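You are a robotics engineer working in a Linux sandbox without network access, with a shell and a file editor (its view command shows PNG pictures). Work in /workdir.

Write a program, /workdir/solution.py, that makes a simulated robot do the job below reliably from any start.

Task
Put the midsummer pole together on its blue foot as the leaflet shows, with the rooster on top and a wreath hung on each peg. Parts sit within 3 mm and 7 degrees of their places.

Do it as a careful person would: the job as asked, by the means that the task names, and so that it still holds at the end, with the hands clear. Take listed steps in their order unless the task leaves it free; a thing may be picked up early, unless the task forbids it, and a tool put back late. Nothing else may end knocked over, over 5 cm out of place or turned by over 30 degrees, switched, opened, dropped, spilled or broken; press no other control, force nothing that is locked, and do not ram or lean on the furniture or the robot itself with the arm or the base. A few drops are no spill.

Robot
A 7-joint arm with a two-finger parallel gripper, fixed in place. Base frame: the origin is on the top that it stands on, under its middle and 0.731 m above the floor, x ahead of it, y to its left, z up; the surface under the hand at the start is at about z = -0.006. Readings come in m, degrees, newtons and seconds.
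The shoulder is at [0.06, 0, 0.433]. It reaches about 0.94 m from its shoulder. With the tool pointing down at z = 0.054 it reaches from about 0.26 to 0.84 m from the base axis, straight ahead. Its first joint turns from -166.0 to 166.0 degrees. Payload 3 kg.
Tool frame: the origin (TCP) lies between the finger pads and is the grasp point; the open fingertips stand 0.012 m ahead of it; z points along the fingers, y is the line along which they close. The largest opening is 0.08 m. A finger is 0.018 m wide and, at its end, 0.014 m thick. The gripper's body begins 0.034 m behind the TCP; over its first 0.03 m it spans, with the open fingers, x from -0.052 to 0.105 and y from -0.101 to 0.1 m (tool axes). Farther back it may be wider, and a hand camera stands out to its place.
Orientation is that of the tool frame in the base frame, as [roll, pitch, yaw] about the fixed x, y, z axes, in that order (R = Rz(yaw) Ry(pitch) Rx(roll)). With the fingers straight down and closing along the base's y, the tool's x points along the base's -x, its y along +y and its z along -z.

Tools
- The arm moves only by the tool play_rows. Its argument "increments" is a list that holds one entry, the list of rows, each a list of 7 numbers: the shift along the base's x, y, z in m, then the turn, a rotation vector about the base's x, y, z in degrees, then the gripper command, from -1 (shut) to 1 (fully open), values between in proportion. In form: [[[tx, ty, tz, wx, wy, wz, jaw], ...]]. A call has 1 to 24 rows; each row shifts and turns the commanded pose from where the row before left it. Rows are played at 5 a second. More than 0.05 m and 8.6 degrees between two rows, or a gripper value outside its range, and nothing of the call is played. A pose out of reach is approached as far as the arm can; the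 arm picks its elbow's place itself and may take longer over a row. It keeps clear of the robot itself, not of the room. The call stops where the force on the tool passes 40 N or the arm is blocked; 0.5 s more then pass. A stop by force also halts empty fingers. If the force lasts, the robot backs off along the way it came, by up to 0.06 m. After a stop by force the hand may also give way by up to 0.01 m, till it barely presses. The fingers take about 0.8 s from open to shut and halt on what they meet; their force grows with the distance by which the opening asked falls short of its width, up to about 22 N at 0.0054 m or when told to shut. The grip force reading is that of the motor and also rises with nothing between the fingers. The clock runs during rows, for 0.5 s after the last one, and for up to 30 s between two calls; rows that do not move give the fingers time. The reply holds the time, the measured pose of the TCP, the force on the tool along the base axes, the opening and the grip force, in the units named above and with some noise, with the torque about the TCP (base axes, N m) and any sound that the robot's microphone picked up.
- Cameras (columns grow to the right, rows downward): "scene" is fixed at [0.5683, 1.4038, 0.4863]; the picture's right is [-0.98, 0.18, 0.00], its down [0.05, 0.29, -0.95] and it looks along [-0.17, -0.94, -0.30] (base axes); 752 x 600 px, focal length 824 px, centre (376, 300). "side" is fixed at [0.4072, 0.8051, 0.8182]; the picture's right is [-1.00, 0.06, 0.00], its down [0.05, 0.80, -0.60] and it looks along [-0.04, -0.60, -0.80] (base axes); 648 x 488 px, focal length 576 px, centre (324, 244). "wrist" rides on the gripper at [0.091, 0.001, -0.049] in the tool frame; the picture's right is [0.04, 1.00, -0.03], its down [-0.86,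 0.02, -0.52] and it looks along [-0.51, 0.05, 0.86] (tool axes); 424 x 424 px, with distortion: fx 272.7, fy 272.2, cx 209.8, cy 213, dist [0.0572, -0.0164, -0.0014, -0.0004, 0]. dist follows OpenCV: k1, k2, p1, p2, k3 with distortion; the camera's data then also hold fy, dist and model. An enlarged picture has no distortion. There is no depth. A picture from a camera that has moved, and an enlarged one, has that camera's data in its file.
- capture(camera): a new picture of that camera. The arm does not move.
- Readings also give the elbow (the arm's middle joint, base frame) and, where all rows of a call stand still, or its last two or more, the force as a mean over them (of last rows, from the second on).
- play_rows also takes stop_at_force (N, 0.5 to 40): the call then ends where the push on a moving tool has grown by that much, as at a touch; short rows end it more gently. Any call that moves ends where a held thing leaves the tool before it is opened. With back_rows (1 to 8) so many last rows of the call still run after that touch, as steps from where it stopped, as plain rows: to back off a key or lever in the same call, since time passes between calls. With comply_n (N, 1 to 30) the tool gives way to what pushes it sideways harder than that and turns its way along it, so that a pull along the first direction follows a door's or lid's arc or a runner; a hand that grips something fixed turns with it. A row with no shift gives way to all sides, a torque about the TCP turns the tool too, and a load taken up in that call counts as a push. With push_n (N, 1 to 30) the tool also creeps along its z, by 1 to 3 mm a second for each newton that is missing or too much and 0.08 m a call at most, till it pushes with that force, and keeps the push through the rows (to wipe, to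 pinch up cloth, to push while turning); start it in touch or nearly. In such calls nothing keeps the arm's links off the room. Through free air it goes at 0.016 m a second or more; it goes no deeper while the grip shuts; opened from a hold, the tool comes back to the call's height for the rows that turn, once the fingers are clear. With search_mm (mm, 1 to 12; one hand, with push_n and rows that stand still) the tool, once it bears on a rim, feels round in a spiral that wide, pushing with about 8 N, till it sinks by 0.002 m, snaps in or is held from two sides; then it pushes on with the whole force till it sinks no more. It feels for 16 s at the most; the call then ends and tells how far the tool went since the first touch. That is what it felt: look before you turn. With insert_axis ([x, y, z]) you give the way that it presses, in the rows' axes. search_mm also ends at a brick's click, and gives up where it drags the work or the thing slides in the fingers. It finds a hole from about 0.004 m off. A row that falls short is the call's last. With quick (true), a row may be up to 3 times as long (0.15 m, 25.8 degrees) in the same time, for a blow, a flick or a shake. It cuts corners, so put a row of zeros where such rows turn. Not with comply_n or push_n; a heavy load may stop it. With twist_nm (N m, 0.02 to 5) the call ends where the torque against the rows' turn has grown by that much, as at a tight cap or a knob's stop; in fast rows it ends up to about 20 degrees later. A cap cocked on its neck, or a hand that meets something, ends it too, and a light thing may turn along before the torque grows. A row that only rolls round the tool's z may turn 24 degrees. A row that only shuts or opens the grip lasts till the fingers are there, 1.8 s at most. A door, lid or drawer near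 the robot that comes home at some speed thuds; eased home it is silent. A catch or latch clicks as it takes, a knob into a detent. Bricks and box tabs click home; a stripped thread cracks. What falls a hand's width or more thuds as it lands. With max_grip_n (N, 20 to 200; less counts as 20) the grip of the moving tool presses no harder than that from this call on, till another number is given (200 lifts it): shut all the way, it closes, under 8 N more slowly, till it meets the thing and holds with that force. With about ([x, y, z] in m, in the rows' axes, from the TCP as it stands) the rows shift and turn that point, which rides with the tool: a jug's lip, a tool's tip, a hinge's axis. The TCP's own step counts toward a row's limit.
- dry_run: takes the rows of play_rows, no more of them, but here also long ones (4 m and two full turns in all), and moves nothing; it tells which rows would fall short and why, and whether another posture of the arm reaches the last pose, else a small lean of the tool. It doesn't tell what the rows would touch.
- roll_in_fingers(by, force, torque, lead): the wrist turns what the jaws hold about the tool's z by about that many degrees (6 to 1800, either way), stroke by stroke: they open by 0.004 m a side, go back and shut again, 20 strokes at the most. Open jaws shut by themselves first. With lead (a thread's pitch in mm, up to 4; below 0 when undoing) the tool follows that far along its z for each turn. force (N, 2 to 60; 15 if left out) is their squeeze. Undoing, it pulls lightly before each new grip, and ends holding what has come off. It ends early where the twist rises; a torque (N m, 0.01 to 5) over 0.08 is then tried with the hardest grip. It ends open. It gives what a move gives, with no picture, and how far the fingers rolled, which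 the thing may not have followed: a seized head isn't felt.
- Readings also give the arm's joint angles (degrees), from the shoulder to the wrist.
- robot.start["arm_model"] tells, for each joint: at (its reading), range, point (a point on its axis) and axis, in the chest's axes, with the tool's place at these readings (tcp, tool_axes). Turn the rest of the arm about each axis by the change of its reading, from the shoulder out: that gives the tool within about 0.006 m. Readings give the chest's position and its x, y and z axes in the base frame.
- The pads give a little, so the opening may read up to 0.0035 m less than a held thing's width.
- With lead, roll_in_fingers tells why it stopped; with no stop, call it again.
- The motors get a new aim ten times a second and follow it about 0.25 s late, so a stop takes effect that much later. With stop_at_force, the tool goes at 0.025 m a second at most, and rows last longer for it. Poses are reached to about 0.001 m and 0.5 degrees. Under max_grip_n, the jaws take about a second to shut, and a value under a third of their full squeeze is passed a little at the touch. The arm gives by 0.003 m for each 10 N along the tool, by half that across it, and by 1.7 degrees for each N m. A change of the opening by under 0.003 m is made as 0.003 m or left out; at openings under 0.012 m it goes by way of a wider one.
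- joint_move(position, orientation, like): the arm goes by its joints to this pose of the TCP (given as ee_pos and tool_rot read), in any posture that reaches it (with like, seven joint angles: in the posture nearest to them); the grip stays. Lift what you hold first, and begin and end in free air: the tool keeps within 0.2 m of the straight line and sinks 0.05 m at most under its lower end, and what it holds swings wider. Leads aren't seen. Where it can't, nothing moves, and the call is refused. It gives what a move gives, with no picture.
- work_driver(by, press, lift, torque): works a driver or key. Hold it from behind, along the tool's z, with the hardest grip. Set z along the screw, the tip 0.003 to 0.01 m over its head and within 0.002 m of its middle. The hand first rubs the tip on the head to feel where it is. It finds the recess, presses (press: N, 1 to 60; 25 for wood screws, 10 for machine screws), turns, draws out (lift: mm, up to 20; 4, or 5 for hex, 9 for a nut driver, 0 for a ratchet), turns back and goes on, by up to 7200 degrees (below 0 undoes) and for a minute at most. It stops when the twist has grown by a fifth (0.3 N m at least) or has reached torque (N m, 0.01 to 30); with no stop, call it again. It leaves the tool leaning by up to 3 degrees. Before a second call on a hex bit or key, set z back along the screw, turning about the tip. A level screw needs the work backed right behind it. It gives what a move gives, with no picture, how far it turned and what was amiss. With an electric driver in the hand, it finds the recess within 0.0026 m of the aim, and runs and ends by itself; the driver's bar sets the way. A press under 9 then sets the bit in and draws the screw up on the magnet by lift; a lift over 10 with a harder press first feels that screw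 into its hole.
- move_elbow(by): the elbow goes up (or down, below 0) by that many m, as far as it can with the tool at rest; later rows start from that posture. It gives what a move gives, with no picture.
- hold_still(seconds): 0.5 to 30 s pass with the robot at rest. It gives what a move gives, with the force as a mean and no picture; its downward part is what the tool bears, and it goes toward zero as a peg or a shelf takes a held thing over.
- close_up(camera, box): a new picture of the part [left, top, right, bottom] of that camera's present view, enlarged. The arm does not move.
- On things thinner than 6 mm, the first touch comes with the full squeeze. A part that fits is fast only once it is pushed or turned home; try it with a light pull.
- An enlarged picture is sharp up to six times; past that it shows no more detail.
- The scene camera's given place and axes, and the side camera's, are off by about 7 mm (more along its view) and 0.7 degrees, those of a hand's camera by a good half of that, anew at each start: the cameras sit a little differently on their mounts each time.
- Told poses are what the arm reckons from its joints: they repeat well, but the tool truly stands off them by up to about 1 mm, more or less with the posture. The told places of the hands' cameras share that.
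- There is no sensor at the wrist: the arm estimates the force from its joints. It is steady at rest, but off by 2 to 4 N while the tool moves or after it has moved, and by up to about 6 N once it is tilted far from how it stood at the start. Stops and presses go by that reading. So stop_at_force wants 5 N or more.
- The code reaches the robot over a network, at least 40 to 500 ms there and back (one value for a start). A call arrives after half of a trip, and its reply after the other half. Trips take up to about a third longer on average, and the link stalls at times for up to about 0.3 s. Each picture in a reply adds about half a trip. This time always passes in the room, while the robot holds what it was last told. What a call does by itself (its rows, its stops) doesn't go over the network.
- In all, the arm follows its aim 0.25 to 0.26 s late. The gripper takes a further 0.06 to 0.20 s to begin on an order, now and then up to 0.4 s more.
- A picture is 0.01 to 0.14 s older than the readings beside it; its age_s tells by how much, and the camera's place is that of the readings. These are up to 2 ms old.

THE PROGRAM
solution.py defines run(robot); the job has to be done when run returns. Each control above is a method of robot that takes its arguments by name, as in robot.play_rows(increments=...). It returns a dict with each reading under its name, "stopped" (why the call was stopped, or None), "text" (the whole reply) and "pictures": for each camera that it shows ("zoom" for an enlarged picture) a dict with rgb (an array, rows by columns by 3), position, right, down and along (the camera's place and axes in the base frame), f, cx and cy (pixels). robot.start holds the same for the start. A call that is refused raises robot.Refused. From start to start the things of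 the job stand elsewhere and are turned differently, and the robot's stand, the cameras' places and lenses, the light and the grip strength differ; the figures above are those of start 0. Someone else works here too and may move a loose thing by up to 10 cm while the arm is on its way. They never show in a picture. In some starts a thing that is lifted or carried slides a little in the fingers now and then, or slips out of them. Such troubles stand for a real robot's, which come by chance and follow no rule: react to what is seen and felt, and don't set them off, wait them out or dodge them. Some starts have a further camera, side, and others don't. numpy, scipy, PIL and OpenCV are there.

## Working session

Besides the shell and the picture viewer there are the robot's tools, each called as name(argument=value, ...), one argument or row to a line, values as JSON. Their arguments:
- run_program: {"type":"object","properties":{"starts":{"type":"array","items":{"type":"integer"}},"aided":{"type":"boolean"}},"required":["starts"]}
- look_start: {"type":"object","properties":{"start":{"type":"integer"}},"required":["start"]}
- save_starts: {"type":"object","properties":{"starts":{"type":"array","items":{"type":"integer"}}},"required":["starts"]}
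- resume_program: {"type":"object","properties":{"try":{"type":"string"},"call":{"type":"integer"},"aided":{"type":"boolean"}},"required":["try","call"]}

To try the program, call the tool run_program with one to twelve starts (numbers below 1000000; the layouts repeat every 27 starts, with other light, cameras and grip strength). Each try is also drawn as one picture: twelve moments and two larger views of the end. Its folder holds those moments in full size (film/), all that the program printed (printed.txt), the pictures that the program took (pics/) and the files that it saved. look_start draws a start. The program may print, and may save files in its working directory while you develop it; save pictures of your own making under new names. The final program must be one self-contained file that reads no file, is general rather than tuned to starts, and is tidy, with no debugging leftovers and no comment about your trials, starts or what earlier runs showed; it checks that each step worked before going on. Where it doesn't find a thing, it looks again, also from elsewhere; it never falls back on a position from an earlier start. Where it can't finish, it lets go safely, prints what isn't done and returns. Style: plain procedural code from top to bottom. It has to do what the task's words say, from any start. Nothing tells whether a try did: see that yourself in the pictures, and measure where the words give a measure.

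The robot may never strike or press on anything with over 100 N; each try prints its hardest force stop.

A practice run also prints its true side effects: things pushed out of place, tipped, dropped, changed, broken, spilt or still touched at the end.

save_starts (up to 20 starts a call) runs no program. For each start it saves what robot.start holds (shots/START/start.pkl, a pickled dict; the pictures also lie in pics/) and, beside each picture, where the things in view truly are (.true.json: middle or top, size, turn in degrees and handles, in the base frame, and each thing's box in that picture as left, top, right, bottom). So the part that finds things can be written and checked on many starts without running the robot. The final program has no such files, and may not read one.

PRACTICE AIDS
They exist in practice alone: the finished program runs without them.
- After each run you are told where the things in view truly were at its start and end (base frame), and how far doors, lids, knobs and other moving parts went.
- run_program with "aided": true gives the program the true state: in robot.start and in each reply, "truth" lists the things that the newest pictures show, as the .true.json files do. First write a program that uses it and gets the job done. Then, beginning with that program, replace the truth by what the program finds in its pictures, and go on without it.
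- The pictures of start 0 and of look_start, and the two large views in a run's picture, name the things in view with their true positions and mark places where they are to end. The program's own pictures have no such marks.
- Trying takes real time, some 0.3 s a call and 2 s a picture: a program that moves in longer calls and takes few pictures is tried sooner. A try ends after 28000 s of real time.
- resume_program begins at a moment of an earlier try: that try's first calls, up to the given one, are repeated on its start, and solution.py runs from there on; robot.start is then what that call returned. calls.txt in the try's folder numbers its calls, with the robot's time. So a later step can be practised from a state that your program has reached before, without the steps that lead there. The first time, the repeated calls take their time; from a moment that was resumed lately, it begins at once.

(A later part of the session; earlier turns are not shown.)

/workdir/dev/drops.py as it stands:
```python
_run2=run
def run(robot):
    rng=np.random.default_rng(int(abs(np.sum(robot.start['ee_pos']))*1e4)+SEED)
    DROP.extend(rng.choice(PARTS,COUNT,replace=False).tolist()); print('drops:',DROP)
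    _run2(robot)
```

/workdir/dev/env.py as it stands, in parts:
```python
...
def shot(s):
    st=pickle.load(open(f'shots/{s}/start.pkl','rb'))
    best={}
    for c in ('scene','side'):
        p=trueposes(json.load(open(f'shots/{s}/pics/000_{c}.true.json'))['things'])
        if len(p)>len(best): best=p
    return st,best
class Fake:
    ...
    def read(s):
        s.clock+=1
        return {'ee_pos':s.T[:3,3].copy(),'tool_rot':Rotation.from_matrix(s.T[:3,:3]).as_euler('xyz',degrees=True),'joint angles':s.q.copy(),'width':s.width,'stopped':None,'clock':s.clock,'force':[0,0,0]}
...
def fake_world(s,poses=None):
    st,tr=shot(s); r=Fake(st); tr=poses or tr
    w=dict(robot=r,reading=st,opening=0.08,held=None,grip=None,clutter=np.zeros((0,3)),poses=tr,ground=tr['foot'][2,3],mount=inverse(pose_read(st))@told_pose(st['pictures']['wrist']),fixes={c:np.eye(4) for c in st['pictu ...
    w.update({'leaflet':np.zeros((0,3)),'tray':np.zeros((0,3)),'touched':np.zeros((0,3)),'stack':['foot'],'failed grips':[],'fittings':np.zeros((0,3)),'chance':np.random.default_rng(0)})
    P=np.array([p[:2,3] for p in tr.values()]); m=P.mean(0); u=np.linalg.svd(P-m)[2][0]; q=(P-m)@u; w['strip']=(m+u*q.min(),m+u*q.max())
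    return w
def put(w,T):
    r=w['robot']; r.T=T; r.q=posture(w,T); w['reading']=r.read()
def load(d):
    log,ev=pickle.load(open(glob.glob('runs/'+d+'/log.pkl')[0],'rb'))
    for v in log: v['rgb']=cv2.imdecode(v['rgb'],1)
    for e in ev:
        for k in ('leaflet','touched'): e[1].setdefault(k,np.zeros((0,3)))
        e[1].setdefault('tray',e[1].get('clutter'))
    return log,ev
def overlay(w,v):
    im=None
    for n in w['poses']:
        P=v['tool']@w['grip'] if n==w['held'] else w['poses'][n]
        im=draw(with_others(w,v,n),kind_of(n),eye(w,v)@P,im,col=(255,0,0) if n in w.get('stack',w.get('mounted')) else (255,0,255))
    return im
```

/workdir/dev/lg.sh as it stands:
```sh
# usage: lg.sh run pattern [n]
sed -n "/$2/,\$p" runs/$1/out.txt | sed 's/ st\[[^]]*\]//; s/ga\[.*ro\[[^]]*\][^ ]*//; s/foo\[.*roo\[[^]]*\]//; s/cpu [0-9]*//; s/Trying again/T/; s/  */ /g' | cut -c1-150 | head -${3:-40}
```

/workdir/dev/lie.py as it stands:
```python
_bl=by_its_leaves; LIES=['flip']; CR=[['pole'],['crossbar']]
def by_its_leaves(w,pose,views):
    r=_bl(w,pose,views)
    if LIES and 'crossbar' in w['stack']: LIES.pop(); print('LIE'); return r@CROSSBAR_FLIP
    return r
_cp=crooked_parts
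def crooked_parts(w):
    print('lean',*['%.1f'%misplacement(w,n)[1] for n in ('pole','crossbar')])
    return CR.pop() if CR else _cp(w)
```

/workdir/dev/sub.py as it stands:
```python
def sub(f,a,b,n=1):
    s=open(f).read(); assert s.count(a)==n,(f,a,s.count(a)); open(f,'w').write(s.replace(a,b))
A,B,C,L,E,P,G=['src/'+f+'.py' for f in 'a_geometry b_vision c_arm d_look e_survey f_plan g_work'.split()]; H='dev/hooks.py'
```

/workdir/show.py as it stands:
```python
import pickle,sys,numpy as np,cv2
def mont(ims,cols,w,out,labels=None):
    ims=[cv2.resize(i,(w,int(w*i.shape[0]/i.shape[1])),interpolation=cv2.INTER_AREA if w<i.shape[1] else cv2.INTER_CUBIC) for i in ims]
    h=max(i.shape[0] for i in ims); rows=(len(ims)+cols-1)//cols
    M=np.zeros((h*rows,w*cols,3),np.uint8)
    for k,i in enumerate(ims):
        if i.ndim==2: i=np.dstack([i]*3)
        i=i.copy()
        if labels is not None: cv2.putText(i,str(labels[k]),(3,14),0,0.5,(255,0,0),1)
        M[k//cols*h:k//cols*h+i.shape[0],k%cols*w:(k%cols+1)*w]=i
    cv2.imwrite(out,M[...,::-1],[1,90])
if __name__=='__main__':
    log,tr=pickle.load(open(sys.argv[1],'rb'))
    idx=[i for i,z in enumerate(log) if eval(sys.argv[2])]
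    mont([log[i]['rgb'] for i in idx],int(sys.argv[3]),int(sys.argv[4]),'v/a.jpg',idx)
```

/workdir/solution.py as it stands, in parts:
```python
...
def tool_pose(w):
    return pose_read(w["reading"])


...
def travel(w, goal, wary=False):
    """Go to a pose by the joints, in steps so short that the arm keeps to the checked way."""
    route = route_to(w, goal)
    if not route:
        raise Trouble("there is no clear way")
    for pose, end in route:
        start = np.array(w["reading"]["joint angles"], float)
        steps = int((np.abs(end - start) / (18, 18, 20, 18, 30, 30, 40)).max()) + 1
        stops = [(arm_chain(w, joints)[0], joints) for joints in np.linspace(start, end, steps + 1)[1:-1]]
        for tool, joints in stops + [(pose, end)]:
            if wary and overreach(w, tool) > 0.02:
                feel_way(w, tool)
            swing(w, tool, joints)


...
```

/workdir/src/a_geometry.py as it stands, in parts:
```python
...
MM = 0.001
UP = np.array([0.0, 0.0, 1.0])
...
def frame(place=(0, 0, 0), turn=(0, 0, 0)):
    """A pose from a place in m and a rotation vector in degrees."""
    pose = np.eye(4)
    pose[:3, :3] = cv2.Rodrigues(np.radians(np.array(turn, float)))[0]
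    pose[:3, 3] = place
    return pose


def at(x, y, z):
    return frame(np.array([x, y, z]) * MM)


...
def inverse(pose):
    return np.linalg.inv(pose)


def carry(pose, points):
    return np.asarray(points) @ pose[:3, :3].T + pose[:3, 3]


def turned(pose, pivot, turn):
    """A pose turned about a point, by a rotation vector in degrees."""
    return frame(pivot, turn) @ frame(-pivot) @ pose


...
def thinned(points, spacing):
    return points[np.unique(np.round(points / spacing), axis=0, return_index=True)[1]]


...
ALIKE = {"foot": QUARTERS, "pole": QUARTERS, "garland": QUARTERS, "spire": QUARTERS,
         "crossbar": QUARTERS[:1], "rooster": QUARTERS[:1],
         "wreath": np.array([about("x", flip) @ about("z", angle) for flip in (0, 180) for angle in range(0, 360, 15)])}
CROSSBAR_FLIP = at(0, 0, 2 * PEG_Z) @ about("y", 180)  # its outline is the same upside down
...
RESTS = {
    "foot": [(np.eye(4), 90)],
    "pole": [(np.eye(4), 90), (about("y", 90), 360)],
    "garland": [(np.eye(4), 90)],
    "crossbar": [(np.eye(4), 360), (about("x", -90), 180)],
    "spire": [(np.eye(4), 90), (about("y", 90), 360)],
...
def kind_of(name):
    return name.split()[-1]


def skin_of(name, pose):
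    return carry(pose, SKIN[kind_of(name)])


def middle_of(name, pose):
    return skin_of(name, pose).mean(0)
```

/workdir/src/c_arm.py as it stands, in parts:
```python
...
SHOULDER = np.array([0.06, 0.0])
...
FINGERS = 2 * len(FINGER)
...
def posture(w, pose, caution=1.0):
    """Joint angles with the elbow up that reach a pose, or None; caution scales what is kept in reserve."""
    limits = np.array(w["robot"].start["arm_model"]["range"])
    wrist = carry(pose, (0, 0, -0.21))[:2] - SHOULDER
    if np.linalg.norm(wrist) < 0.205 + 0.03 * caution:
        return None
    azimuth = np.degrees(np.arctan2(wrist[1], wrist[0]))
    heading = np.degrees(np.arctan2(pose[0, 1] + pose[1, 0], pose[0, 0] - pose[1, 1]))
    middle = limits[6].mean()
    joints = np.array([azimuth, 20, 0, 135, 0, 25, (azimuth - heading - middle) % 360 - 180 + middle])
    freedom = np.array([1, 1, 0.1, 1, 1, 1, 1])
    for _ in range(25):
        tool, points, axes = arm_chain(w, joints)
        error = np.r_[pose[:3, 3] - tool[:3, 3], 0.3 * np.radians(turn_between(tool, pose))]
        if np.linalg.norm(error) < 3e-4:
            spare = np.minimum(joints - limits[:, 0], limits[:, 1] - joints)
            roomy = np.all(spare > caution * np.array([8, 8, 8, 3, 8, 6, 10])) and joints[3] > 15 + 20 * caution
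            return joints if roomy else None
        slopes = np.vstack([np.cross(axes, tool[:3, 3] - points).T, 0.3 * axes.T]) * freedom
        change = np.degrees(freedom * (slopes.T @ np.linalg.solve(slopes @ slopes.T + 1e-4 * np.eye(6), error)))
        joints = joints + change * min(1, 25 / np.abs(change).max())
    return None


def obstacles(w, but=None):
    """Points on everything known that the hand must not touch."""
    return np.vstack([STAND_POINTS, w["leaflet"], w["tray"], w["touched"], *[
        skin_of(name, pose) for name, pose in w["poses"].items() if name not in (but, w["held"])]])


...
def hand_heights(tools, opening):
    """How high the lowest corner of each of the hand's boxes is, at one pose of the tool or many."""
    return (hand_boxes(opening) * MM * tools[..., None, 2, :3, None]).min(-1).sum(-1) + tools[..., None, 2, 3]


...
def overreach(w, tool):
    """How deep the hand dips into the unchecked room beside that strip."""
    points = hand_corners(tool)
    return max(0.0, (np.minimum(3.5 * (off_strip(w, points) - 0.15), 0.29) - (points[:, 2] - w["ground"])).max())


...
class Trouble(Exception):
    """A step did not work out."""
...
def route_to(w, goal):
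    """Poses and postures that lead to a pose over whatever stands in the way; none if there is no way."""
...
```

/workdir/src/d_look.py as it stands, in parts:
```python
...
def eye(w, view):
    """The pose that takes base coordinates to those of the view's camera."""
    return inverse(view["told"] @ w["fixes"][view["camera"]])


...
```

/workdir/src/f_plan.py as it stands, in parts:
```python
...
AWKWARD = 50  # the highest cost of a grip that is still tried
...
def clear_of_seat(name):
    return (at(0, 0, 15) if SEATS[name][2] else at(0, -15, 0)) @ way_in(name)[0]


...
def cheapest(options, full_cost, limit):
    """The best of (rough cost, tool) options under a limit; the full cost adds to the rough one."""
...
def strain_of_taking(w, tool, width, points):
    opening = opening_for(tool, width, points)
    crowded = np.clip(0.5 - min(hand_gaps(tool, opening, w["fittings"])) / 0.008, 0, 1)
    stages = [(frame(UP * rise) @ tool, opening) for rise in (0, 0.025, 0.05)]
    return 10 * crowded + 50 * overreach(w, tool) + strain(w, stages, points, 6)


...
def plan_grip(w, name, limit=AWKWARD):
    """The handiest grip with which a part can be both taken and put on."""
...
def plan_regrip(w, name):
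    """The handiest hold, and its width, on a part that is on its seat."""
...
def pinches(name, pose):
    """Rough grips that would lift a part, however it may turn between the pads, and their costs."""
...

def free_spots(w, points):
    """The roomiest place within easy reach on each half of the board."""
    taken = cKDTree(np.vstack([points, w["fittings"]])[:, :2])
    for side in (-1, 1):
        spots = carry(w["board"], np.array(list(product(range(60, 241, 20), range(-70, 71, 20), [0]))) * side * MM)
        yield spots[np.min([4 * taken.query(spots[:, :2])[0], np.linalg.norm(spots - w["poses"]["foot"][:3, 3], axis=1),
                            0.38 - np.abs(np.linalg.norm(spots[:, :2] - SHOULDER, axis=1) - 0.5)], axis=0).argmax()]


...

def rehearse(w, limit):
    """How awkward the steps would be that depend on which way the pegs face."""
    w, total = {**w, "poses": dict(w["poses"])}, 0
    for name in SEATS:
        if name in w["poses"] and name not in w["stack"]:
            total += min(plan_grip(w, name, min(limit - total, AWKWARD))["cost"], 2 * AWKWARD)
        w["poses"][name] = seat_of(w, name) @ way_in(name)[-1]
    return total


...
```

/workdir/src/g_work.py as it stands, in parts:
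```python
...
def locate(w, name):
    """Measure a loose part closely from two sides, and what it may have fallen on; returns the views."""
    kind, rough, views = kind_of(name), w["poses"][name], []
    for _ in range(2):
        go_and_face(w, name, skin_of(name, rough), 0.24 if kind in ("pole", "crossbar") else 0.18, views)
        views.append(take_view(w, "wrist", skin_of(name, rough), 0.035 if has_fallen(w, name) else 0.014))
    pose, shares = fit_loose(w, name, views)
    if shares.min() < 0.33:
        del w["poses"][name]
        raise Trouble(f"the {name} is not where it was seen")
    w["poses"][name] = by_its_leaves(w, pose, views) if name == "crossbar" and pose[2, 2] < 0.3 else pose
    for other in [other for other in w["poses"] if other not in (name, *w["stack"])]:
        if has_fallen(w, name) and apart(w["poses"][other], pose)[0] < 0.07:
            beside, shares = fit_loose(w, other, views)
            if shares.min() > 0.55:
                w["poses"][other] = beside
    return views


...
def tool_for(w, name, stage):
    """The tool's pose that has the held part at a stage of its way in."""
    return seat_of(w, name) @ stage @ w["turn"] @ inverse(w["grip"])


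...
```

```bash
cd /workdir; for r in 029_start2706 029_start4 029_start14; do echo == $r; bash dev/lg.sh $r "LIE" 10; done; echo; bash dev/lg.sh 029_start2707 "locate crossbar" 75 | grep -v "grip \["
```

```text
== 029_start2706
LIE
[356] e35 inspect crossbar err [379.92 144.87 149.72] ga[0.76 0.7 ]0.6/0 cr[0.78 0.81]14.6/180
[356] regrip h273 t135 [-38.83 0. 12.83] 
 stop 364.5 the force on the tool passed its limit at 80 N (the readings are from after the stop); the commanded pose is now the measured one [-6.0, 8
T: a move fell short (the force on the tool passed its limit at 80 N (the readings are from after the stop); the commanded pose is now the measured on
[376] e36 inspect crossbar err [380.39 144.46 149.77] ga[0.02 0.08]0.9/1 cr[0. 0.01]14.8/180
T: the crossbar is not on its seat.
[408] recognise True 
facing 
[454] locate crossbar [220.81 123.52 8.22] [0.67 0.68] up 1.00 low -4.5 
== 029_start4
LIE
[390] e31 inspect crossbar err [ 46.19 -454.11 146.09] ga[0.76 0.73]0.4/1 cr[0.8 0.81]15.0/180
[390] regrip h338 t150 [-40.25 -0. 17.36] 
 stop 399.0 the force on the tool passed its limit at 48 N (the readings are from after the stop); the commanded pose is now the measured one [-1.0, -
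T: a move fell short (the force on the tool passed its limit at 48 N (the readings are from after the stop); the commanded pose is now the measured on
[410] e32 inspect crossbar err [ 45.58 -454.59 146.42] ga[0.73 0.73]0.2/0 cr[0.8 0.79]0.2/3
[424] locate spire [ 76.73 -726.37 19.89] [0.79 0.74] up 1.00 low -0.1 
[424] plan 0.1 h216 t0 h251 t0 [-0. 0. 40.] 
[444] picked, width 11.9 [ 76.39 -726.68 69.41]
[454] e38 grip [ 0.2 -0.4 -1.1] [-0.1 0.2 -0.5] 1 [0.84 0.78] [0.82 0.76] at [35.1 0.1 38.9]
== 029_start14
LIE
[414] e33 inspect crossbar err [ 381.8 -209.81 146.86] ga[0.73 0.72]0.4/0 cr[0.79 0.81]14.5/180
[414] regrip h322 t135 [-38.83 -0. 12.83] 
 stop 428.6 the arm was blocked (hand on something outside); the commanded pose is now the measured one [0.4, -2.0, -4.5] 
T: a move fell short (the arm was blocked (hand on something outside); the commanded pose is now the measured one).
[444] e34 inspect crossbar err [ 383.84 -203.49 147.02] ga[0.73 0.73]1.0/5 cr[0.83 0.78]0.3/3
[455] locate spire [ 594.18 -316.98 20.69] [0.82 0.73] up 1.00 low -0.1 
[455] plan 0.2 h279 t0 h198 t0 [-0. 0. 40.] 
[475] picked, width 12.0 [ 594.36 -316.46 70.18]
[481] e40 grip [ 0.6 0. -1.5] [ 0.1 -0.1 -0.2] 1 [0.75 0.8 ] [0.81 0.82] at [ 30.4 -16.9 38.8]

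[366] locate crossbar [ 220.73 -119.98 10.55] [0.68 0.59] up 1.00 low -0.1 
[366] plan 4.9 h197 t30 h152 t30 [-24.25 -0. 17.36] 
[384] again [ 220.46 -119.88 10.97] [0.68 0.58 0.54]
 stop 402.7 stopped in row 8: the held thing left the tool; the commanded pose is now the measured one [-0.7, 0.7, -1.4] [ 164.1 64.6 -110.3]
T: the crossbar slipped out of the fingers.
[433] recognise True cro[261.42 -99. 10.51]
facing 
[472] locate crossbar [ 258.24 -100.65 15.04] [0.39 0.6 ] up 0.89 low 0.9 
[472] plan inf 
[472] shift 109.2 h191 t15 
[496] again [ 258.12 -100.17 15.07] [0.41 0.58 0.64]
[502] again [ 257.98 -100.34 15.23] [0.4 0.59 0.65 0.64]
 stop 509.1 stopped in row 10: the held thing left the tool; the commanded pose is now the measured one [0.0, 0.0, -1.3] [ 165.4 60.3 -101.8]
T: the crossbar slipped out of the fingers.
[551] recognise True cro[ 257.11 -100.09 13.16]
facing 
[587] locate crossbar [ 257.96 -101.97 14.84] [0.4 0.6] up 0.90 low 0.6 
[587] plan inf 
[587] shift 19.5 h15 t-16 
[607] again [ 258.45 -102.31 15.13] [0.4 0.61 0.57]
[613] again [ 258.41 -102.06 15.2 ] [0.41 0.6 0.58 0.53]
T: the crossbar had to be laid handier.
facing 
[675] locate crossbar [ 272.65 -144.96 14.75] [0.66 0.62] up 0.88 low 0.5 
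[675] plan inf 
[675] shift 108.9 h225 t0 
 stop 710.6 stopped in row 14: [0.1, -1.4, 0.3] [ 118.8 68.1 -138.3]
T: the crossbar had to be laid handier.
facing 
[764] locate crossbar [ 273.51 -145.04 15.29] [0.61 0.63] up 0.88 low 0.2 
[764] plan inf 
[764] shift 108.8 h225 t0 
T: the crossbar had to be laid handier.
facing 
[841] locate crossbar [ 272.71 -144.43 15.28] [0.62 0.62] up 0.88 low 0.3 
[841] plan inf 
[841] shift 108.9 h225 t0 
T: the crossbar had to be laid handier.
facing 
[918] locate crossbar [ 272.39 -144.29 15.34] [0.62 0.61] up 0.88 low 0.5 
[918] plan inf 
[918] shift 108.8 h226 t0 
 stop 951.4 stopped in row 12: [0.4, 0.4, 1.4] [ 119.3 67.7 -129.5]
 stop 952.8 stopped in row 2: [-0.5, 0.2, 0.8] [ 119.5 67.9 -129.8]
T: the crossbar had to be laid handier.
facing 
[1002] locate crossbar [ 273.72 -144.23 15.42] [0.59 0.62] up 0.88 low 0.3 
[1002] plan inf 
[1002] shift 109.1 h225 t0 
 stop 1034.9 stopped in row 13: [-0.6, -1.6, 4.8] [ 119.5 68. -129. ]
 stop 1036.1 stopped in row 2: [-0.9, -0.2, 4.2] [ 119.9 68. -128.8]
T: the crossbar had to be laid handier.
facing 
[1078] locate crossbar [ 273.51 -143.05 15.35] [0.62 0.63] up 0.88 low 0.4 
[1078] plan inf 
[1078] shift 109.1 h225 t0 
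T: the crossbar had to be laid handier.
facing 
[1159] locate crossbar [ 272.77 -143.61 15.33] [0.62 0.64] up 0.88 low 0.2 
[1159] plan inf 
[1159] shift 108.9 h225 t0 
T: the crossbar had to be laid handier.
facing 
[1236] locate crossbar [ 272.58 -143.44 15.36] [0.62 0.64] up 0.88 low 0.4 
[1236] plan inf 
[1236] shift 108.9 h225 t0 
T: the crossbar had to be laid handier.
facing 
[1312] locate crossbar [ 272.73 -144.35 15.52] [0.63 0.62] up 0.88 low 0.8 
[1312] plan inf 
[1312] shift 108.9 h225 t0 
 stop 1343.7 stopped in row 14: [-1.0, -1.1, 4.1] [ 118.5 68. -137.1]
T: the crossbar had to be laid handier.
facing 
[1390] locate crossbar [ 271.69 -146.19 14.93] [0.63 0.62] up 0.90 low 0.2 
```

View /workdir/runs/029_start2706/film.png

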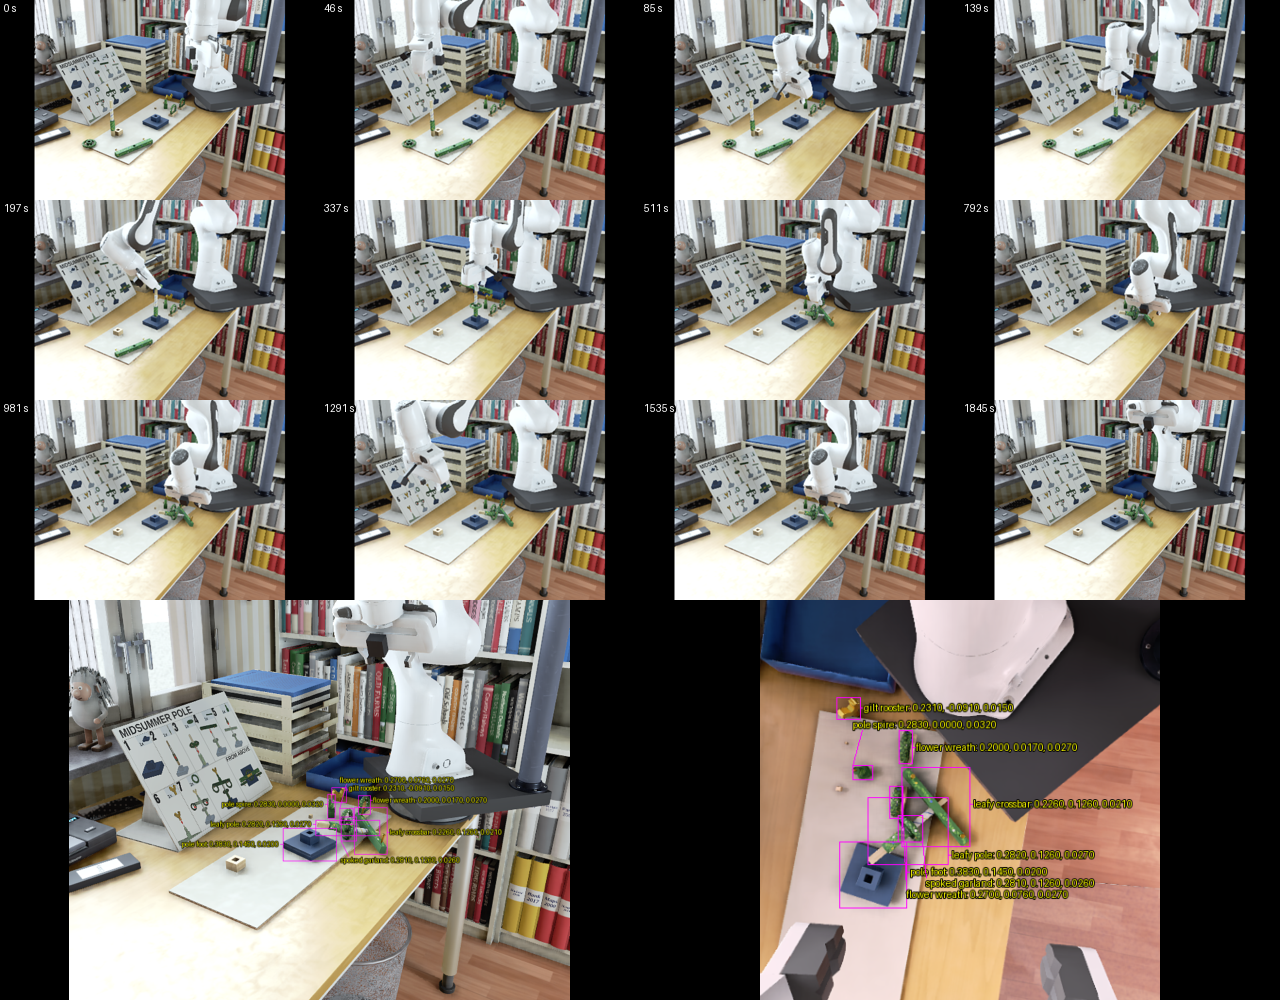

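```bash
cd /workdir && cat > dev/t13.py <<'EOF'
exec(open('dev/env.py').read())
log,ev=load('029_start2707')
ims=[]
for i,(fn,w,a,tr) in enumerate(ev):
    if fn=='refit' and a[0]=='crossbar' and len(a[2])==3 and len(ims)<9 and w['reading']['clock']>400:
        print(i,w['reading']['clock'],a[2])
        for k in a[2]: ims.append(cv2.resize(overlay(w,log[k]),(424,424),interpolation=cv2.INTER_AREA))
cv2.imwrite('v/a.jpg',np.vstack([np.hstack(ims[k:k+3]) for k in (0,3,6)])[...,::-1])
EOF
python3 - < dev/t13.py;  bash dev/lg.sh 029_start2707 "1390. locate crossbar" 45 | grep -v "grip \["
```

```text
35 495.5 [61, 62, 63]
41 606.8 [71, 72, 73]
45 690.6 [75, 76, 77]
[1390] locate crossbar [ 271.69 -146.19 14.93] [0.63 0.62] up 0.90 low 0.2 
[1390] plan 6.0 h232 t-1 h150 t0 [ 6. -0. 19.5] 
 stop 1406.7 stopped in row 10: [-0.6, 1.0, 1.5] 
 stop 1408.2 stopped in row 2: [-0.3, 1.9, 1.2] 
[1414] picked, width 17.1 [ 271.09 -146.93 64.04]
 stop 1447.8 stopped in row 9: [-0.5, -1.3, 1.6] [-1.1 0.8 0.7]
LIE
[1463] e86 inspect crossbar err [ 387.72 -217.71 153.17] ga[0.62 0.66]0.1/1 cr[0.69 0.7 ]14.9/179
[1463] regrip h328 t135 [-26.01 0. 16.01] 
 stop 1477.9 stopped in row 9: the arm was blocked (hand on something outside); the commanded pose is now the measured one [-3.4, -1.1, -2.0] 
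T: a move fell short (stopped in row 9: the arm was blocked (hand on something outside); the commanded pose is now the measured one).
[1493] e87 inspect crossbar err [ 387.76 -217.54 153.17] ga[0.62 0.66]0.6/3 cr[0.66 0.67]0.3/6
[1493] regrip h336 t0 [ 0. 0. 14.] 
T: the crossbar did not sit well.
 stop 1542.2 stopped in row 6: [-1.8, -0.6, 2.3] [-1.1 -0.1 1. ]
[1557] e94 inspect crossbar err [ 387.83 -217.6 153.01] ga[0.61 0.64]0.4/3 cr[0.75 0.71]0.3/1
[1572] locate spire [ 518.93 -357.05 26.26] [0.71 0.71] up 1.00 low -0.1 
[1572] plan 0.0 h307 t0 h210 t0 [-0. -0. 40.] 
[1593] picked, width 11.9 [ 519.68 -356.16 76.54]
 stop 1627.6 stopped in row 8: [-1.0, -0.1, 1.3] [-0.4 -0.2 0.6]
[1643] e103 inspect spire err [ 388.04 -217.76 183.52] ga[0.65 0.68]0.3/3 cr[0.74 0.77]0.5/2 sp[0.67 0.63]0.9/1
[1660] locate rooster [ 501.32 -299.82 27.44] [0.61 0.71] up 1.00 low 0.3 
[1660] plan 1.8 h235 t30 h330 t30 [ 2. 0. 27.46] 
[1681] picked, width 11.9 [ 502.01 -299.26 76.32]
DROP rooster
T: the rooster slipped out of the fingers.
[1711] recognise True 
[1726] locate rooster [ 489.31 -248.1 9.61] [0.6 0.64] up 0.00 low 0.4 
[1726] plan inf 
[1726] shift 42.9 h14 t-15 
 stop 1777.4 stopped in row 13: [-1.4, -1.4, -0.2] [-222.7 -115.8 -191.4]
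 stop 1778.8 stopped in row 2: [-0.8, -1.2, 0.2] [-222.7 -115.8 -191.4]
T: the rooster had to be laid handier.
[1790] locate rooster [ 575.29 -381.52 9.85] [0.64 0.61] up -0.01 low 0.5 
[1790] plan 20.3 h303 t0 h239 t90 [-0.6 -8.5 31. ] 
[1818] picked, width 38.0 [ 576.07 -381.31 59.92]
```

View /workdir/v/a.jpg

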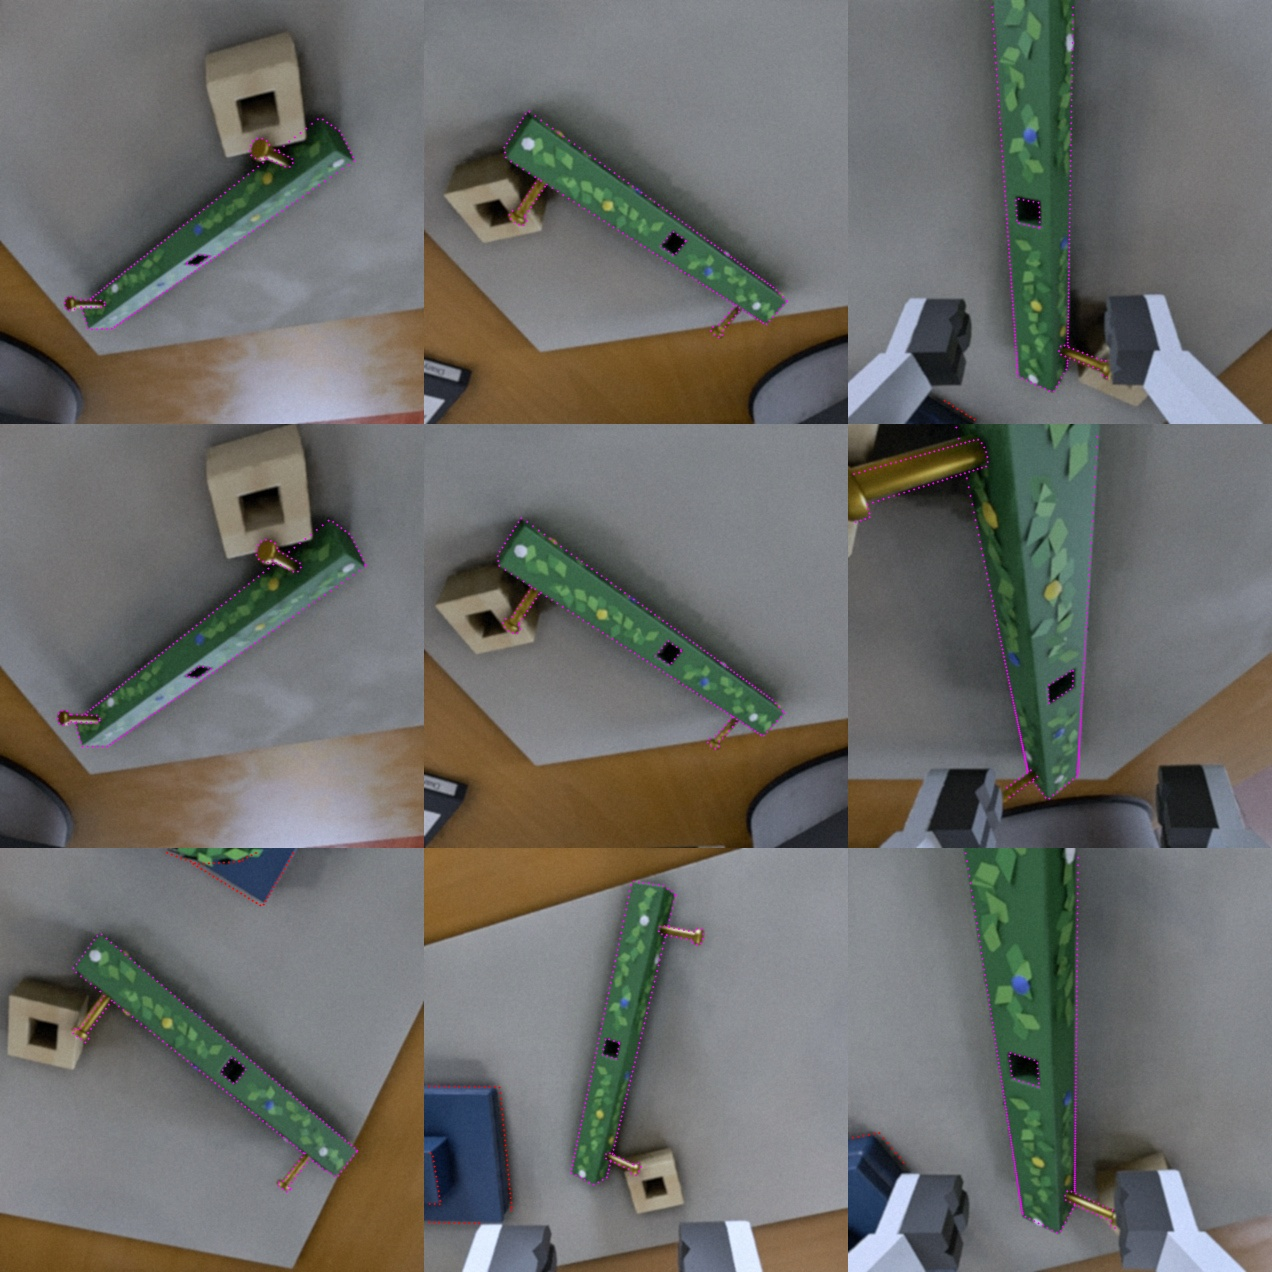

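```bash
cd /workdir && cat > dev/t13.py <<'EOF'
exec(open('dev/sub.py').read())
sub(C,'''    """Joint angles with the elbow up that reach a pose, or None; caution scales what is kept in reserve."""
    limits = np.array(w["robot"].start["arm_model"]["range"])
    wrist = carry(pose, (0, 0, -0.21))[:2] - SHOULDER
    if np.linalg.norm(wrist) < 0.205 + 0.03 * caution:
        return None''','''    """Joint angles that reach a pose from above, clear of the desk, or None; caution scales the reserve."""
    limits = np.array(w["robot"].start["arm_model"]["range"])
    wrist = carry(pose, (0, 0, -0.21))[:2] - SHOULDER
    too_low = pose[2, 2] > 0.18 or hand_heights(pose, 0)[FINGERS:].min() < w["ground"] - 0.003
    if too_low or np.linalg.norm(wrist) < 0.205 + 0.03 * caution:
        return None''')
s=open(P).read(); a=s.index('def free_spots'); b=s.index('def rehearse(')
s=s[:a]+'''def laid_flat(w, name, pose):
    """How a part will rest on the board once it no longer leans on anything."""
    up = max([(pose @ inverse(tilt @ turn))[:3, 2] for tilt, _ in RESTS[kind_of(name)]
              for turn in ALIKE[kind_of(name)]], key=lambda up: up[2])
    pose = turned(pose, middle_of(name, pose), np.degrees(np.arcsin(np.cross(up, UP))))
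    return frame(UP * (w["ground"] - skin_of(name, pose)[:, 2].min())) @ pose


def free_spots(w, taken):
    """The roomiest place within easy reach on each half of the board."""
    for side in (-1, 1):
        spots = carry(w["board"], np.array(list(product(range(60, 241, 20), range(-70, 71, 20), [0]))) * side * MM)
        yield spots[np.min([3 * taken.query(spots[:, :2])[0], np.linalg.norm(spots - w["poses"]["foot"][:3, 3], axis=1),
                            0.38 - np.abs(np.linalg.norm(spots[:, :2] - SHOULDER, axis=1) - 0.5)], axis=0).argmax()]


def plan_shift(w, name):
    """A pinch with which a part can be set down on a free spot, turned so that it can be put on from there."""
    pose, points = w["poses"][name], thinned(obstacles(w, but=name), 4 * MM)
    taken = cKDTree(np.vstack([points, w["fittings"]])[:, :2])
    base = np.r_[middle_of(name, pose)[:2], skin_of(name, pose)[:, 2].min()]
    options = sorted([(cost + strain_of_taking(w, tool, width, points), (tool, width))
                      for cost, tool, width in pinches(name, pose)], key=lambda entry: entry[0])[:40]
    best = {"cost": np.inf}
    for spot, angle in product(free_spots(w, taken), range(0, 360, 30)):
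        shift = frame(spot, UP * angle) @ frame(-base)
        laid = laid_flat(w, name, shift @ pose)
        cost, grip = cheapest(options, lambda grip: strain_of_taking(w, shift @ grip[0], grip[1], points), best["cost"])
        cost += AWKWARD * max(0, 1 - taken.query(skin_of(name, laid)[:, :2])[0].min() / 0.02)
        if cost < best["cost"]:
            shifted = {**w, "poses": {**w["poses"], name: laid}}
            cost += min(plan_grip(shifted, name, min(best["cost"] - cost, AWKWARD))["cost"], 2 * AWKWARD)
            if cost < best["cost"]:
                best = {"cost": cost, "take": grip[0], "width": grip[1], "shift": shift}
    return best


'''+s[b:]
open(P,'w').write(s)
sub(G,'''        del w["poses"][name]
        raise Trouble(f"the {name} is not on its seat")''','''        del w["poses"][name], w["done"][-1:]  # the part before it is then checked once more
        raise Trouble(f"the {name} is not on its seat")''')
EOF
python3 - < dev/t13.py; cat > dev/t25.py <<'EOF'
exec(open('dev/env.py').read())
st,_=shot(0)
for d in sorted(os.listdir('runs'))[-46:]:
    if not os.path.exists('runs/'+d+'/log.pkl'): continue
    log,ev=pickle.load(open('runs/'+d+'/log.pkl','rb'))
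    for i,(fn,w,a,tr) in enumerate(ev):
        if fn=='inspect' and a[0]=='crossbar':
            w['robot']=Fake(st); w.setdefault('touched',np.zeros((0,3))); w['failed grips']=[]
            w['poses']['crossbar']=w['poses']['crossbar']@CROSSBAR_FLIP
            try:
                hold,width=plan_regrip(w,'crossbar'); T=w['poses']['crossbar']@hold
                r1=route_to(w,T@at(0,0,-45))
                put(w,frame(UP*0.038)@T); w['reading']['width']=width; w['held']='crossbar'; w['grip']=inverse(hold); w['turn']=np.eye(4); w['stack'].remove('crossbar')
                r2=route_to(w,tool_for(w,'crossbar',clear_of_seat('crossbar')))
                print(d[:3]+d[9:],(hold[:3,3]*1000).round(),'z %.1f'%T[2,2],len(r1),len(r2),'over %.2f'%overreach(w,T@at(0,0,-45)))
            except Trouble as e: print(d,e)
            break
EOF
python3 - < dev/t25.py
```

```text
Traceback (most recent call last):
  File "<stdin>", line 11, in <module>
  File "/workdir/src/f_plan.py", line 168, in plan_regrip
    points = nearest_first(obstacles(w, but=name), seat)
                           ~~~~~~~~~^^^^^^^^^^^^^
  File "/workdir/src/c_arm.py", line 73, in obstacles
    return np.vstack([STAND_POINTS, w["leaflet"], w["tray"], w["touched"], *[
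                                    ~^^^^^^^^^^^
KeyError: 'leaflet'
```

```bash
cd /workdir && sed -i 's/\[-46:\]/[-36:]/' dev/t25.py && python3 - < dev/t25.py
```

```text
0220 [-45.   4.   8.] z -0.0 3 2 over 0.19
022_start21 there is no way to grip the crossbar again
0223 [-47.   3.   8.] z -0.0 3 2 over 0.19
0225 [-47.   3.   8.] z 0.0 1 3 over 0.19
0230 [45.  4.  7.] z 0.0 3 3 over 0.19
023_start11 there is no way to grip the crossbar again
0235 [-47.   3.   8.] z -0.0 2 3 over 0.19
0239 [47.  3.  8.] z -0.0 3 3 over 0.23
0242700 [45.  4.  8.] z -0.0 3 3 over 0.18
0242701 [-48.  11.   8.] z 0.0 2 3 over 0.19
0242702 [48.  3.  8.] z -0.0 4 2 over 0.23
0242703 [-23.   4.   8.] z -0.0 2 3 over 0.00
024_start2704 there is no way to grip the crossbar again
0242705 [-47.   3.   8.] z -0.0 2 3 over 0.18
0282702 [ 47. -11.   8.] z 0.0 3 2 over 0.19
0282703 [23. -4.  8.] z 0.0 2 3 over 0.00
028_start2704 there is no way to grip the crossbar again
0282706 [23. -4.  8.] z -0.0 2 2 over 0.00
0282707 [-51.  -6.   8.] z -0.0 3 2 over 0.23
0282708 [-45.   4.   8.] z -0.0 3 2 over 0.19
02914 [-52.  -4.   8.] z 0.0 3 3 over 0.19
0292706 [23. -4.  8.] z 0.0 2 2 over 0.00
0292707 [51. -6.  8.] z 0.0 2 2 over 0.06
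0294 [44. -4.  8.] z 0.0 2 3 over 0.19
```

```bash
cd /workdir && cat > dev/t13.py <<'EOF'
exec(open('dev/sub.py').read())
sub(C,'''            if wary and overreach(w, tool) > 0.02:''','''            if overreach(w, tool) > max(0.02 if wary else 0.1, overreach(w, tool_pose(w)) - 0.02):''')
EOF
python3 - < dev/t13.py; (cat src/*.py dev/hooks.py dev/lie.py dev/drops.py; echo "SEED=1;COUNT=1;PARTS=['rooster']") > solution.py
```

```text
(no output)
```

run_program(
  starts=[2706,2707,4,14],
)

```text
start 2706: the program ran to its end; ended at 835 s after 718 calls; force stops 0; side effects: none; picture: runs/030_start2706/film.png
truly, at the start (base frame, m): pole foot middle [0.378, 0.144, 0.02], turned 124.0 degrees; leafy pole middle [0.579, 0.196, 0.082], turned 124.0 degrees; spoked garland middle [0.68, 0.234, 0.007], turned -178.0 degrees; leafy crossbar middle [0.519, 0.305, 0.008], turned 21.0 degrees; pole spire middle [0.283, 0.001, 0.032], turned -17.0 degrees; gilt rooster middle [0.231, -0.091, 0.015], turned -179.0 degrees; flower wreath middle [0.27, 0.077, 0.027], turned 41.0 degrees; flower wreath middle [0.2, 0.017, 0.027], turned 41.0 degrees; midsummer pole board middle [0.415, 0.135, 0.007], turned -139.0 degrees
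truly, at the end (base frame, m): pole foot middle [0.378, 0.144, 0.02], turned 124.0 degrees; leafy pole middle [0.378, 0.144, 0.094], turned 124.0 degrees; spoked garland middle [0.379, 0.144, 0.094], turned 34.0 degrees; leafy crossbar middle [0.556, 0.33, 0.02], turned 20.0 degrees; pole spire middle [0.283, 0.001, 0.032], turned -17.0 degrees; gilt rooster middle [0.231, -0.091, 0.015], turned -179.0 degrees; flower wreath middle [0.27, 0.077, 0.027], turned 41.0 degrees; flower wreath middle [0.2, 0.017, 0.027], turned 41.0 degrees
truly, parts that move: disc player play key slides from 0 (shut) to 2 (open) mm: -0 at the start, -0 to -0 on the way, -0 at the end; disc player lid turns from 0 (shut) to 75 (open) degrees: -0 at the start, -0 to -0 on the way, -0 at the end
drops: ['rooster']
LIE
Trying again: the crossbar did not sit well.
Trying again: the foot is not where it was.
Trying again: the foot is not where it was.
Trying again: the foot is not where it was.
Trying again: the foot is not where it was.
Trying again: the foot is not where it was.
Trying again: the foot is not where it was.
Trying again: the foot is not where it was.
Trying again: the foot is not where it was.
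Trying again: the foot is not where it was.
Trying again: the foot is not where it was.
Trying again: the foot is not where it was.
Trying again: the foot is not where it was.
Trying again: the foot is not where it was.
Trying again: the foot is not where it was.
Trying again: the foot is not where it was.
Trying again: the foot is not where it was.
Trying again: the foot is not where it was.
Trying again: the foot is not where it was.
Trying again: the foot is not where it was.
Not done: the crossbar is not in its place, the spire is not in its place, the rooster is not in its place, the first wreath is not in its place, the second wreath is not in its place.

start 2707: the program ran to its end; ended at 1453 s after 876 calls; force stops 0; side effects: none; picture: runs/030_start2707/film.png
truly, at the start (base frame, m): pole foot middle [0.388, -0.218, 0.023], turned -63.0 degrees; leafy pole middle [0.318, -0.108, 0.084], turned 146.0 degrees; spoked garland middle [0.287, 0.005, 0.01], turned 160.0 degrees; leafy crossbar middle [0.224, -0.111, 0.01], turned 162.0 degrees; pole spire middle [0.519, -0.358, 0.034], turned 30.0 degrees; gilt rooster middle [0.502, -0.3, 0.024], turned 22.0 degrees; flower wreath middle [0.454, -0.371, 0.029], turned 133.0 degrees; flower wreath middle [0.508, -0.456, 0.029], turned 134.0 degrees; midsummer pole leaflet middle [0.68, -0.026, 0.13], turned -45.0 degrees; midsummer pole board middle [0.391, -0.229, 0.01], turned -47.0 degrees; pocket diary middle [0.359, 0.183, 0.005], turned -9.0 degrees; folded glasses middle [0.482, 0.337, 0.059], turned -17.0 degrees; disc player middle [0.515, 0.313, 0.016], turned -45.0 degrees
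truly, at the end (base frame, m): pole foot middle [0.388, -0.218, 0.023], turned -63.0 degrees; leafy pole middle [0.388, -0.218, 0.096], turned 28.0 degrees; spoked garland middle [0.389, -0.218, 0.097], turned -152.0 degrees; leafy crossbar middle [0.397, -0.213, 0.152], turned 119.0 degrees; pole spire middle [0.388, -0.218, 0.191], turned -61.0 degrees; gilt rooster middle [0.462, -0.268, 0.009], turned -2.0 degrees; flower wreath middle [0.454, -0.371, 0.029], turned 133.0 degrees; flower wreath middle [0.508, -0.456, 0.029], turned 134.0 degrees; midsummer pole board middle [0.391, -0.229, 0.01], turned -47.0 degrees
truly, parts that move: disc player lid turns from 0 (shut) to 75 (open) degrees: -0 at the start, -0 to -0 on the way, -0 at the end; disc player play key slides from 0 (shut) to 2 (open) mm: -0 at the start, -0 to -0 on the way, -0 at the end
drops: ['rooster']
LIE
Trying again: the crossbar did not sit well.
Trying again: the crossbar did not sit well.
DROP rooster
     SOUND 748.5 thud
Trying again: the rooster slipped out of the fingers.
Trying again: the fingers did not get the rooster squarely.
Trying again: the rooster is not where it was seen.
Trying again: there is no way to grip the rooster.
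Trying again: there is no way to grip the rooster.
Trying again: there is no way to grip the rooster.
Trying again: there is no way to grip the rooster.
Trying again: there is no way to grip the rooster.
Trying again: there is no way to grip the rooster.
Trying again: there is no way to grip the rooster.
Trying again: there is no way to grip the rooster.
Trying again: there is no way to grip the rooster.
Trying again: there is no way to grip the rooster.
Trying again: there is no way to grip the rooster.
Trying again: there is no way to grip the rooster.
Trying again: there is no way to grip the rooster.
Trying again: there is no way to grip the rooster.
Trying again: there is no way to grip the rooster.
Not done: the rooster is not in its place, the first wreath is not in its place, the second wreath is not in its place.

start 4: the program ran to its end; ended at 1246 s after 740 calls; force stops 0; side effects: none; picture: runs/030_start4/film.png
truly, at the start (base frame, m): pole foot middle [0.045, -0.454, 0.016], turned -110.0 degrees; leafy pole middle [0.138, -0.329, 0.078], turned -90.0 degrees; spoked garland middle [0.173, -0.233, 0.003], turned -171.0 degrees; leafy crossbar middle [0.031, -0.273, 0.004], turned -71.0 degrees; pole spire middle [0.077, -0.727, 0.028], turned 128.0 degrees; gilt rooster middle [0.14, -0.677, 0.017], turned 82.0 degrees; flower wreath middle [0.006, -0.606, 0.022], turned 85.0 degrees; flower wreath middle [0.017, -0.692, 0.022], turned 89.0 degrees; midsummer pole board middle [0.07, -0.463, 0.003], turned -95.0 degrees; midsummer pole leaflet middle [0.387, -0.537, 0.123], turned -93.0 degrees
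truly, at the end (base frame, m): pole foot middle [0.045, -0.454, 0.016], turned -110.0 degrees; leafy pole middle [0.045, -0.454, 0.09], turned 71.0 degrees; spoked garland middle [0.044, -0.453, 0.09], turned -109.0 degrees; leafy crossbar middle [0.049, -0.444, 0.146], turned 160.0 degrees; pole spire middle [0.045, -0.454, 0.185], turned 161.0 degrees; gilt rooster middle [0.044, -0.454, 0.224], turned -21.0 degrees; flower wreath middle [-0.009, -0.415, 0.131], turned -18.0 degrees; flower wreath middle [0.111, -0.458, 0.13], turned -16.0 degrees; midsummer pole board middle [0.07, -0.463, 0.003], turned -95.0 degrees
truly, parts that move: disc player play key slides from 0 (shut) to 2 (open) mm: -0 at the start, -0 to -0 on the way, -0 at the end; disc player lid turns from 0 (shut) to 75 (open) degrees: -0 at the start, -0 to -0 on the way, -0 at the end
drops: ['rooster']
LIE
Trying again: the crossbar did not sit well.
Trying again: the hand touched something beside the board.
Trying again: the hand touched something beside the board.
Trying again: the crossbar had to be laid handier.
DROP rooster
Trying again: the rooster slipped out of the fingers.
lean 0.3 0.3
Trying again: the crossbar was not straight.
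lean 0.2 0.8
Trying again: the pole was not straight.
lean 0.3 1.0
The midsummer pole is put together.

start 14: the program ran to its end; ended at 2635 s after 1644 calls; force stops 0; side effects: none; picture: runs/030_start14/film.png
truly, at the start (base frame, m): pole foot middle [0.38, -0.209, 0.017], turned -67.0 degrees; leafy pole middle [0.333, -0.056, 0.079], turned -154.0 degrees; spoked garland middle [0.238, 0.028, 0.004], turned 129.0 degrees; leafy crossbar middle [0.204, -0.108, 0.005], turned -47.0 degrees; pole spire middle [0.594, -0.317, 0.029], turned 8.0 degrees; gilt rooster middle [0.492, -0.239, 0.018], turned 32.0 degrees; flower wreath middle [0.445, -0.342, 0.024], turned 125.0 degrees; flower wreath middle [0.494, -0.426, 0.024], turned 132.0 degrees; midsummer pole board middle [0.37, -0.214, 0.004], turned -48.0 degrees; midsummer pole leaflet middle [0.664, -0.029, 0.124], turned -50.0 degrees
truly, at the end (base frame, m): pole foot middle [0.38, -0.209, 0.017], turned -67.0 degrees; leafy pole middle [0.38, -0.209, 0.091], turned 24.0 degrees; spoked garland middle [0.38, -0.209, 0.091], turned 24.0 degrees; leafy crossbar middle [0.39, -0.205, 0.147], turned 114.0 degrees; pole spire middle [0.38, -0.209, 0.186], turned -66.0 degrees; gilt rooster middle [0.435, -0.243, 0.014], turned 93.0 degrees; flower wreath middle [0.445, -0.342, 0.024], turned 125.0 degrees; flower wreath middle [0.494, -0.426, 0.024], turned 132.0 degrees; midsummer pole board middle [0.37, -0.214, 0.004], turned -48.0 degrees
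truly, parts that move: disc player lid turns from 0 (shut) to 75 (open) degrees: -0 at the start, -0 to -0 on the way, -0 at the end; radio tuning dial turns from 0 (shut) to 280 (open) degrees: 35 at the start, 35 to 35 on the way, 35 at the end; disc player play key slides from 0 (shut) to 2 (open) mm: -0 at the start, -0 to -0 on the way, -0 at the end
drops: ['rooster']
LIE
Trying again: the crossbar did not sit well.
Trying again: the crossbar did not sit well.
DROP rooster
Trying again: the rooster slipped out of the fingers.
Trying again: the rooster is not where it was seen.
Trying again: the rooster is not where it was seen.
Trying again: the rooster is not on its seat.
Trying again: the rooster is not where it was seen.
Trying again: the rooster is not where it was seen.
Trying again: the rooster is not where it was seen.
Trying again: the rooster is not where it was seen.
Trying again: the rooster is not where it was seen.
Trying again: the rooster is not where it was seen.
Trying again: the rooster is not on its seat.
Trying again: the rooster is not on its seat.
Trying again: the rooster is not on its seat.
Trying again: the rooster is not on its seat.
Trying again: the rooster is not on its seat.
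Trying again: the rooster is not where it was seen.
Trying again: the rooster is not on its seat.
Trying again: the rooster is not on its seat.
Not done: the spire is not in its place, the rooster is not in its place, the first wreath is not in its place, the second wreath is not in its place.
```

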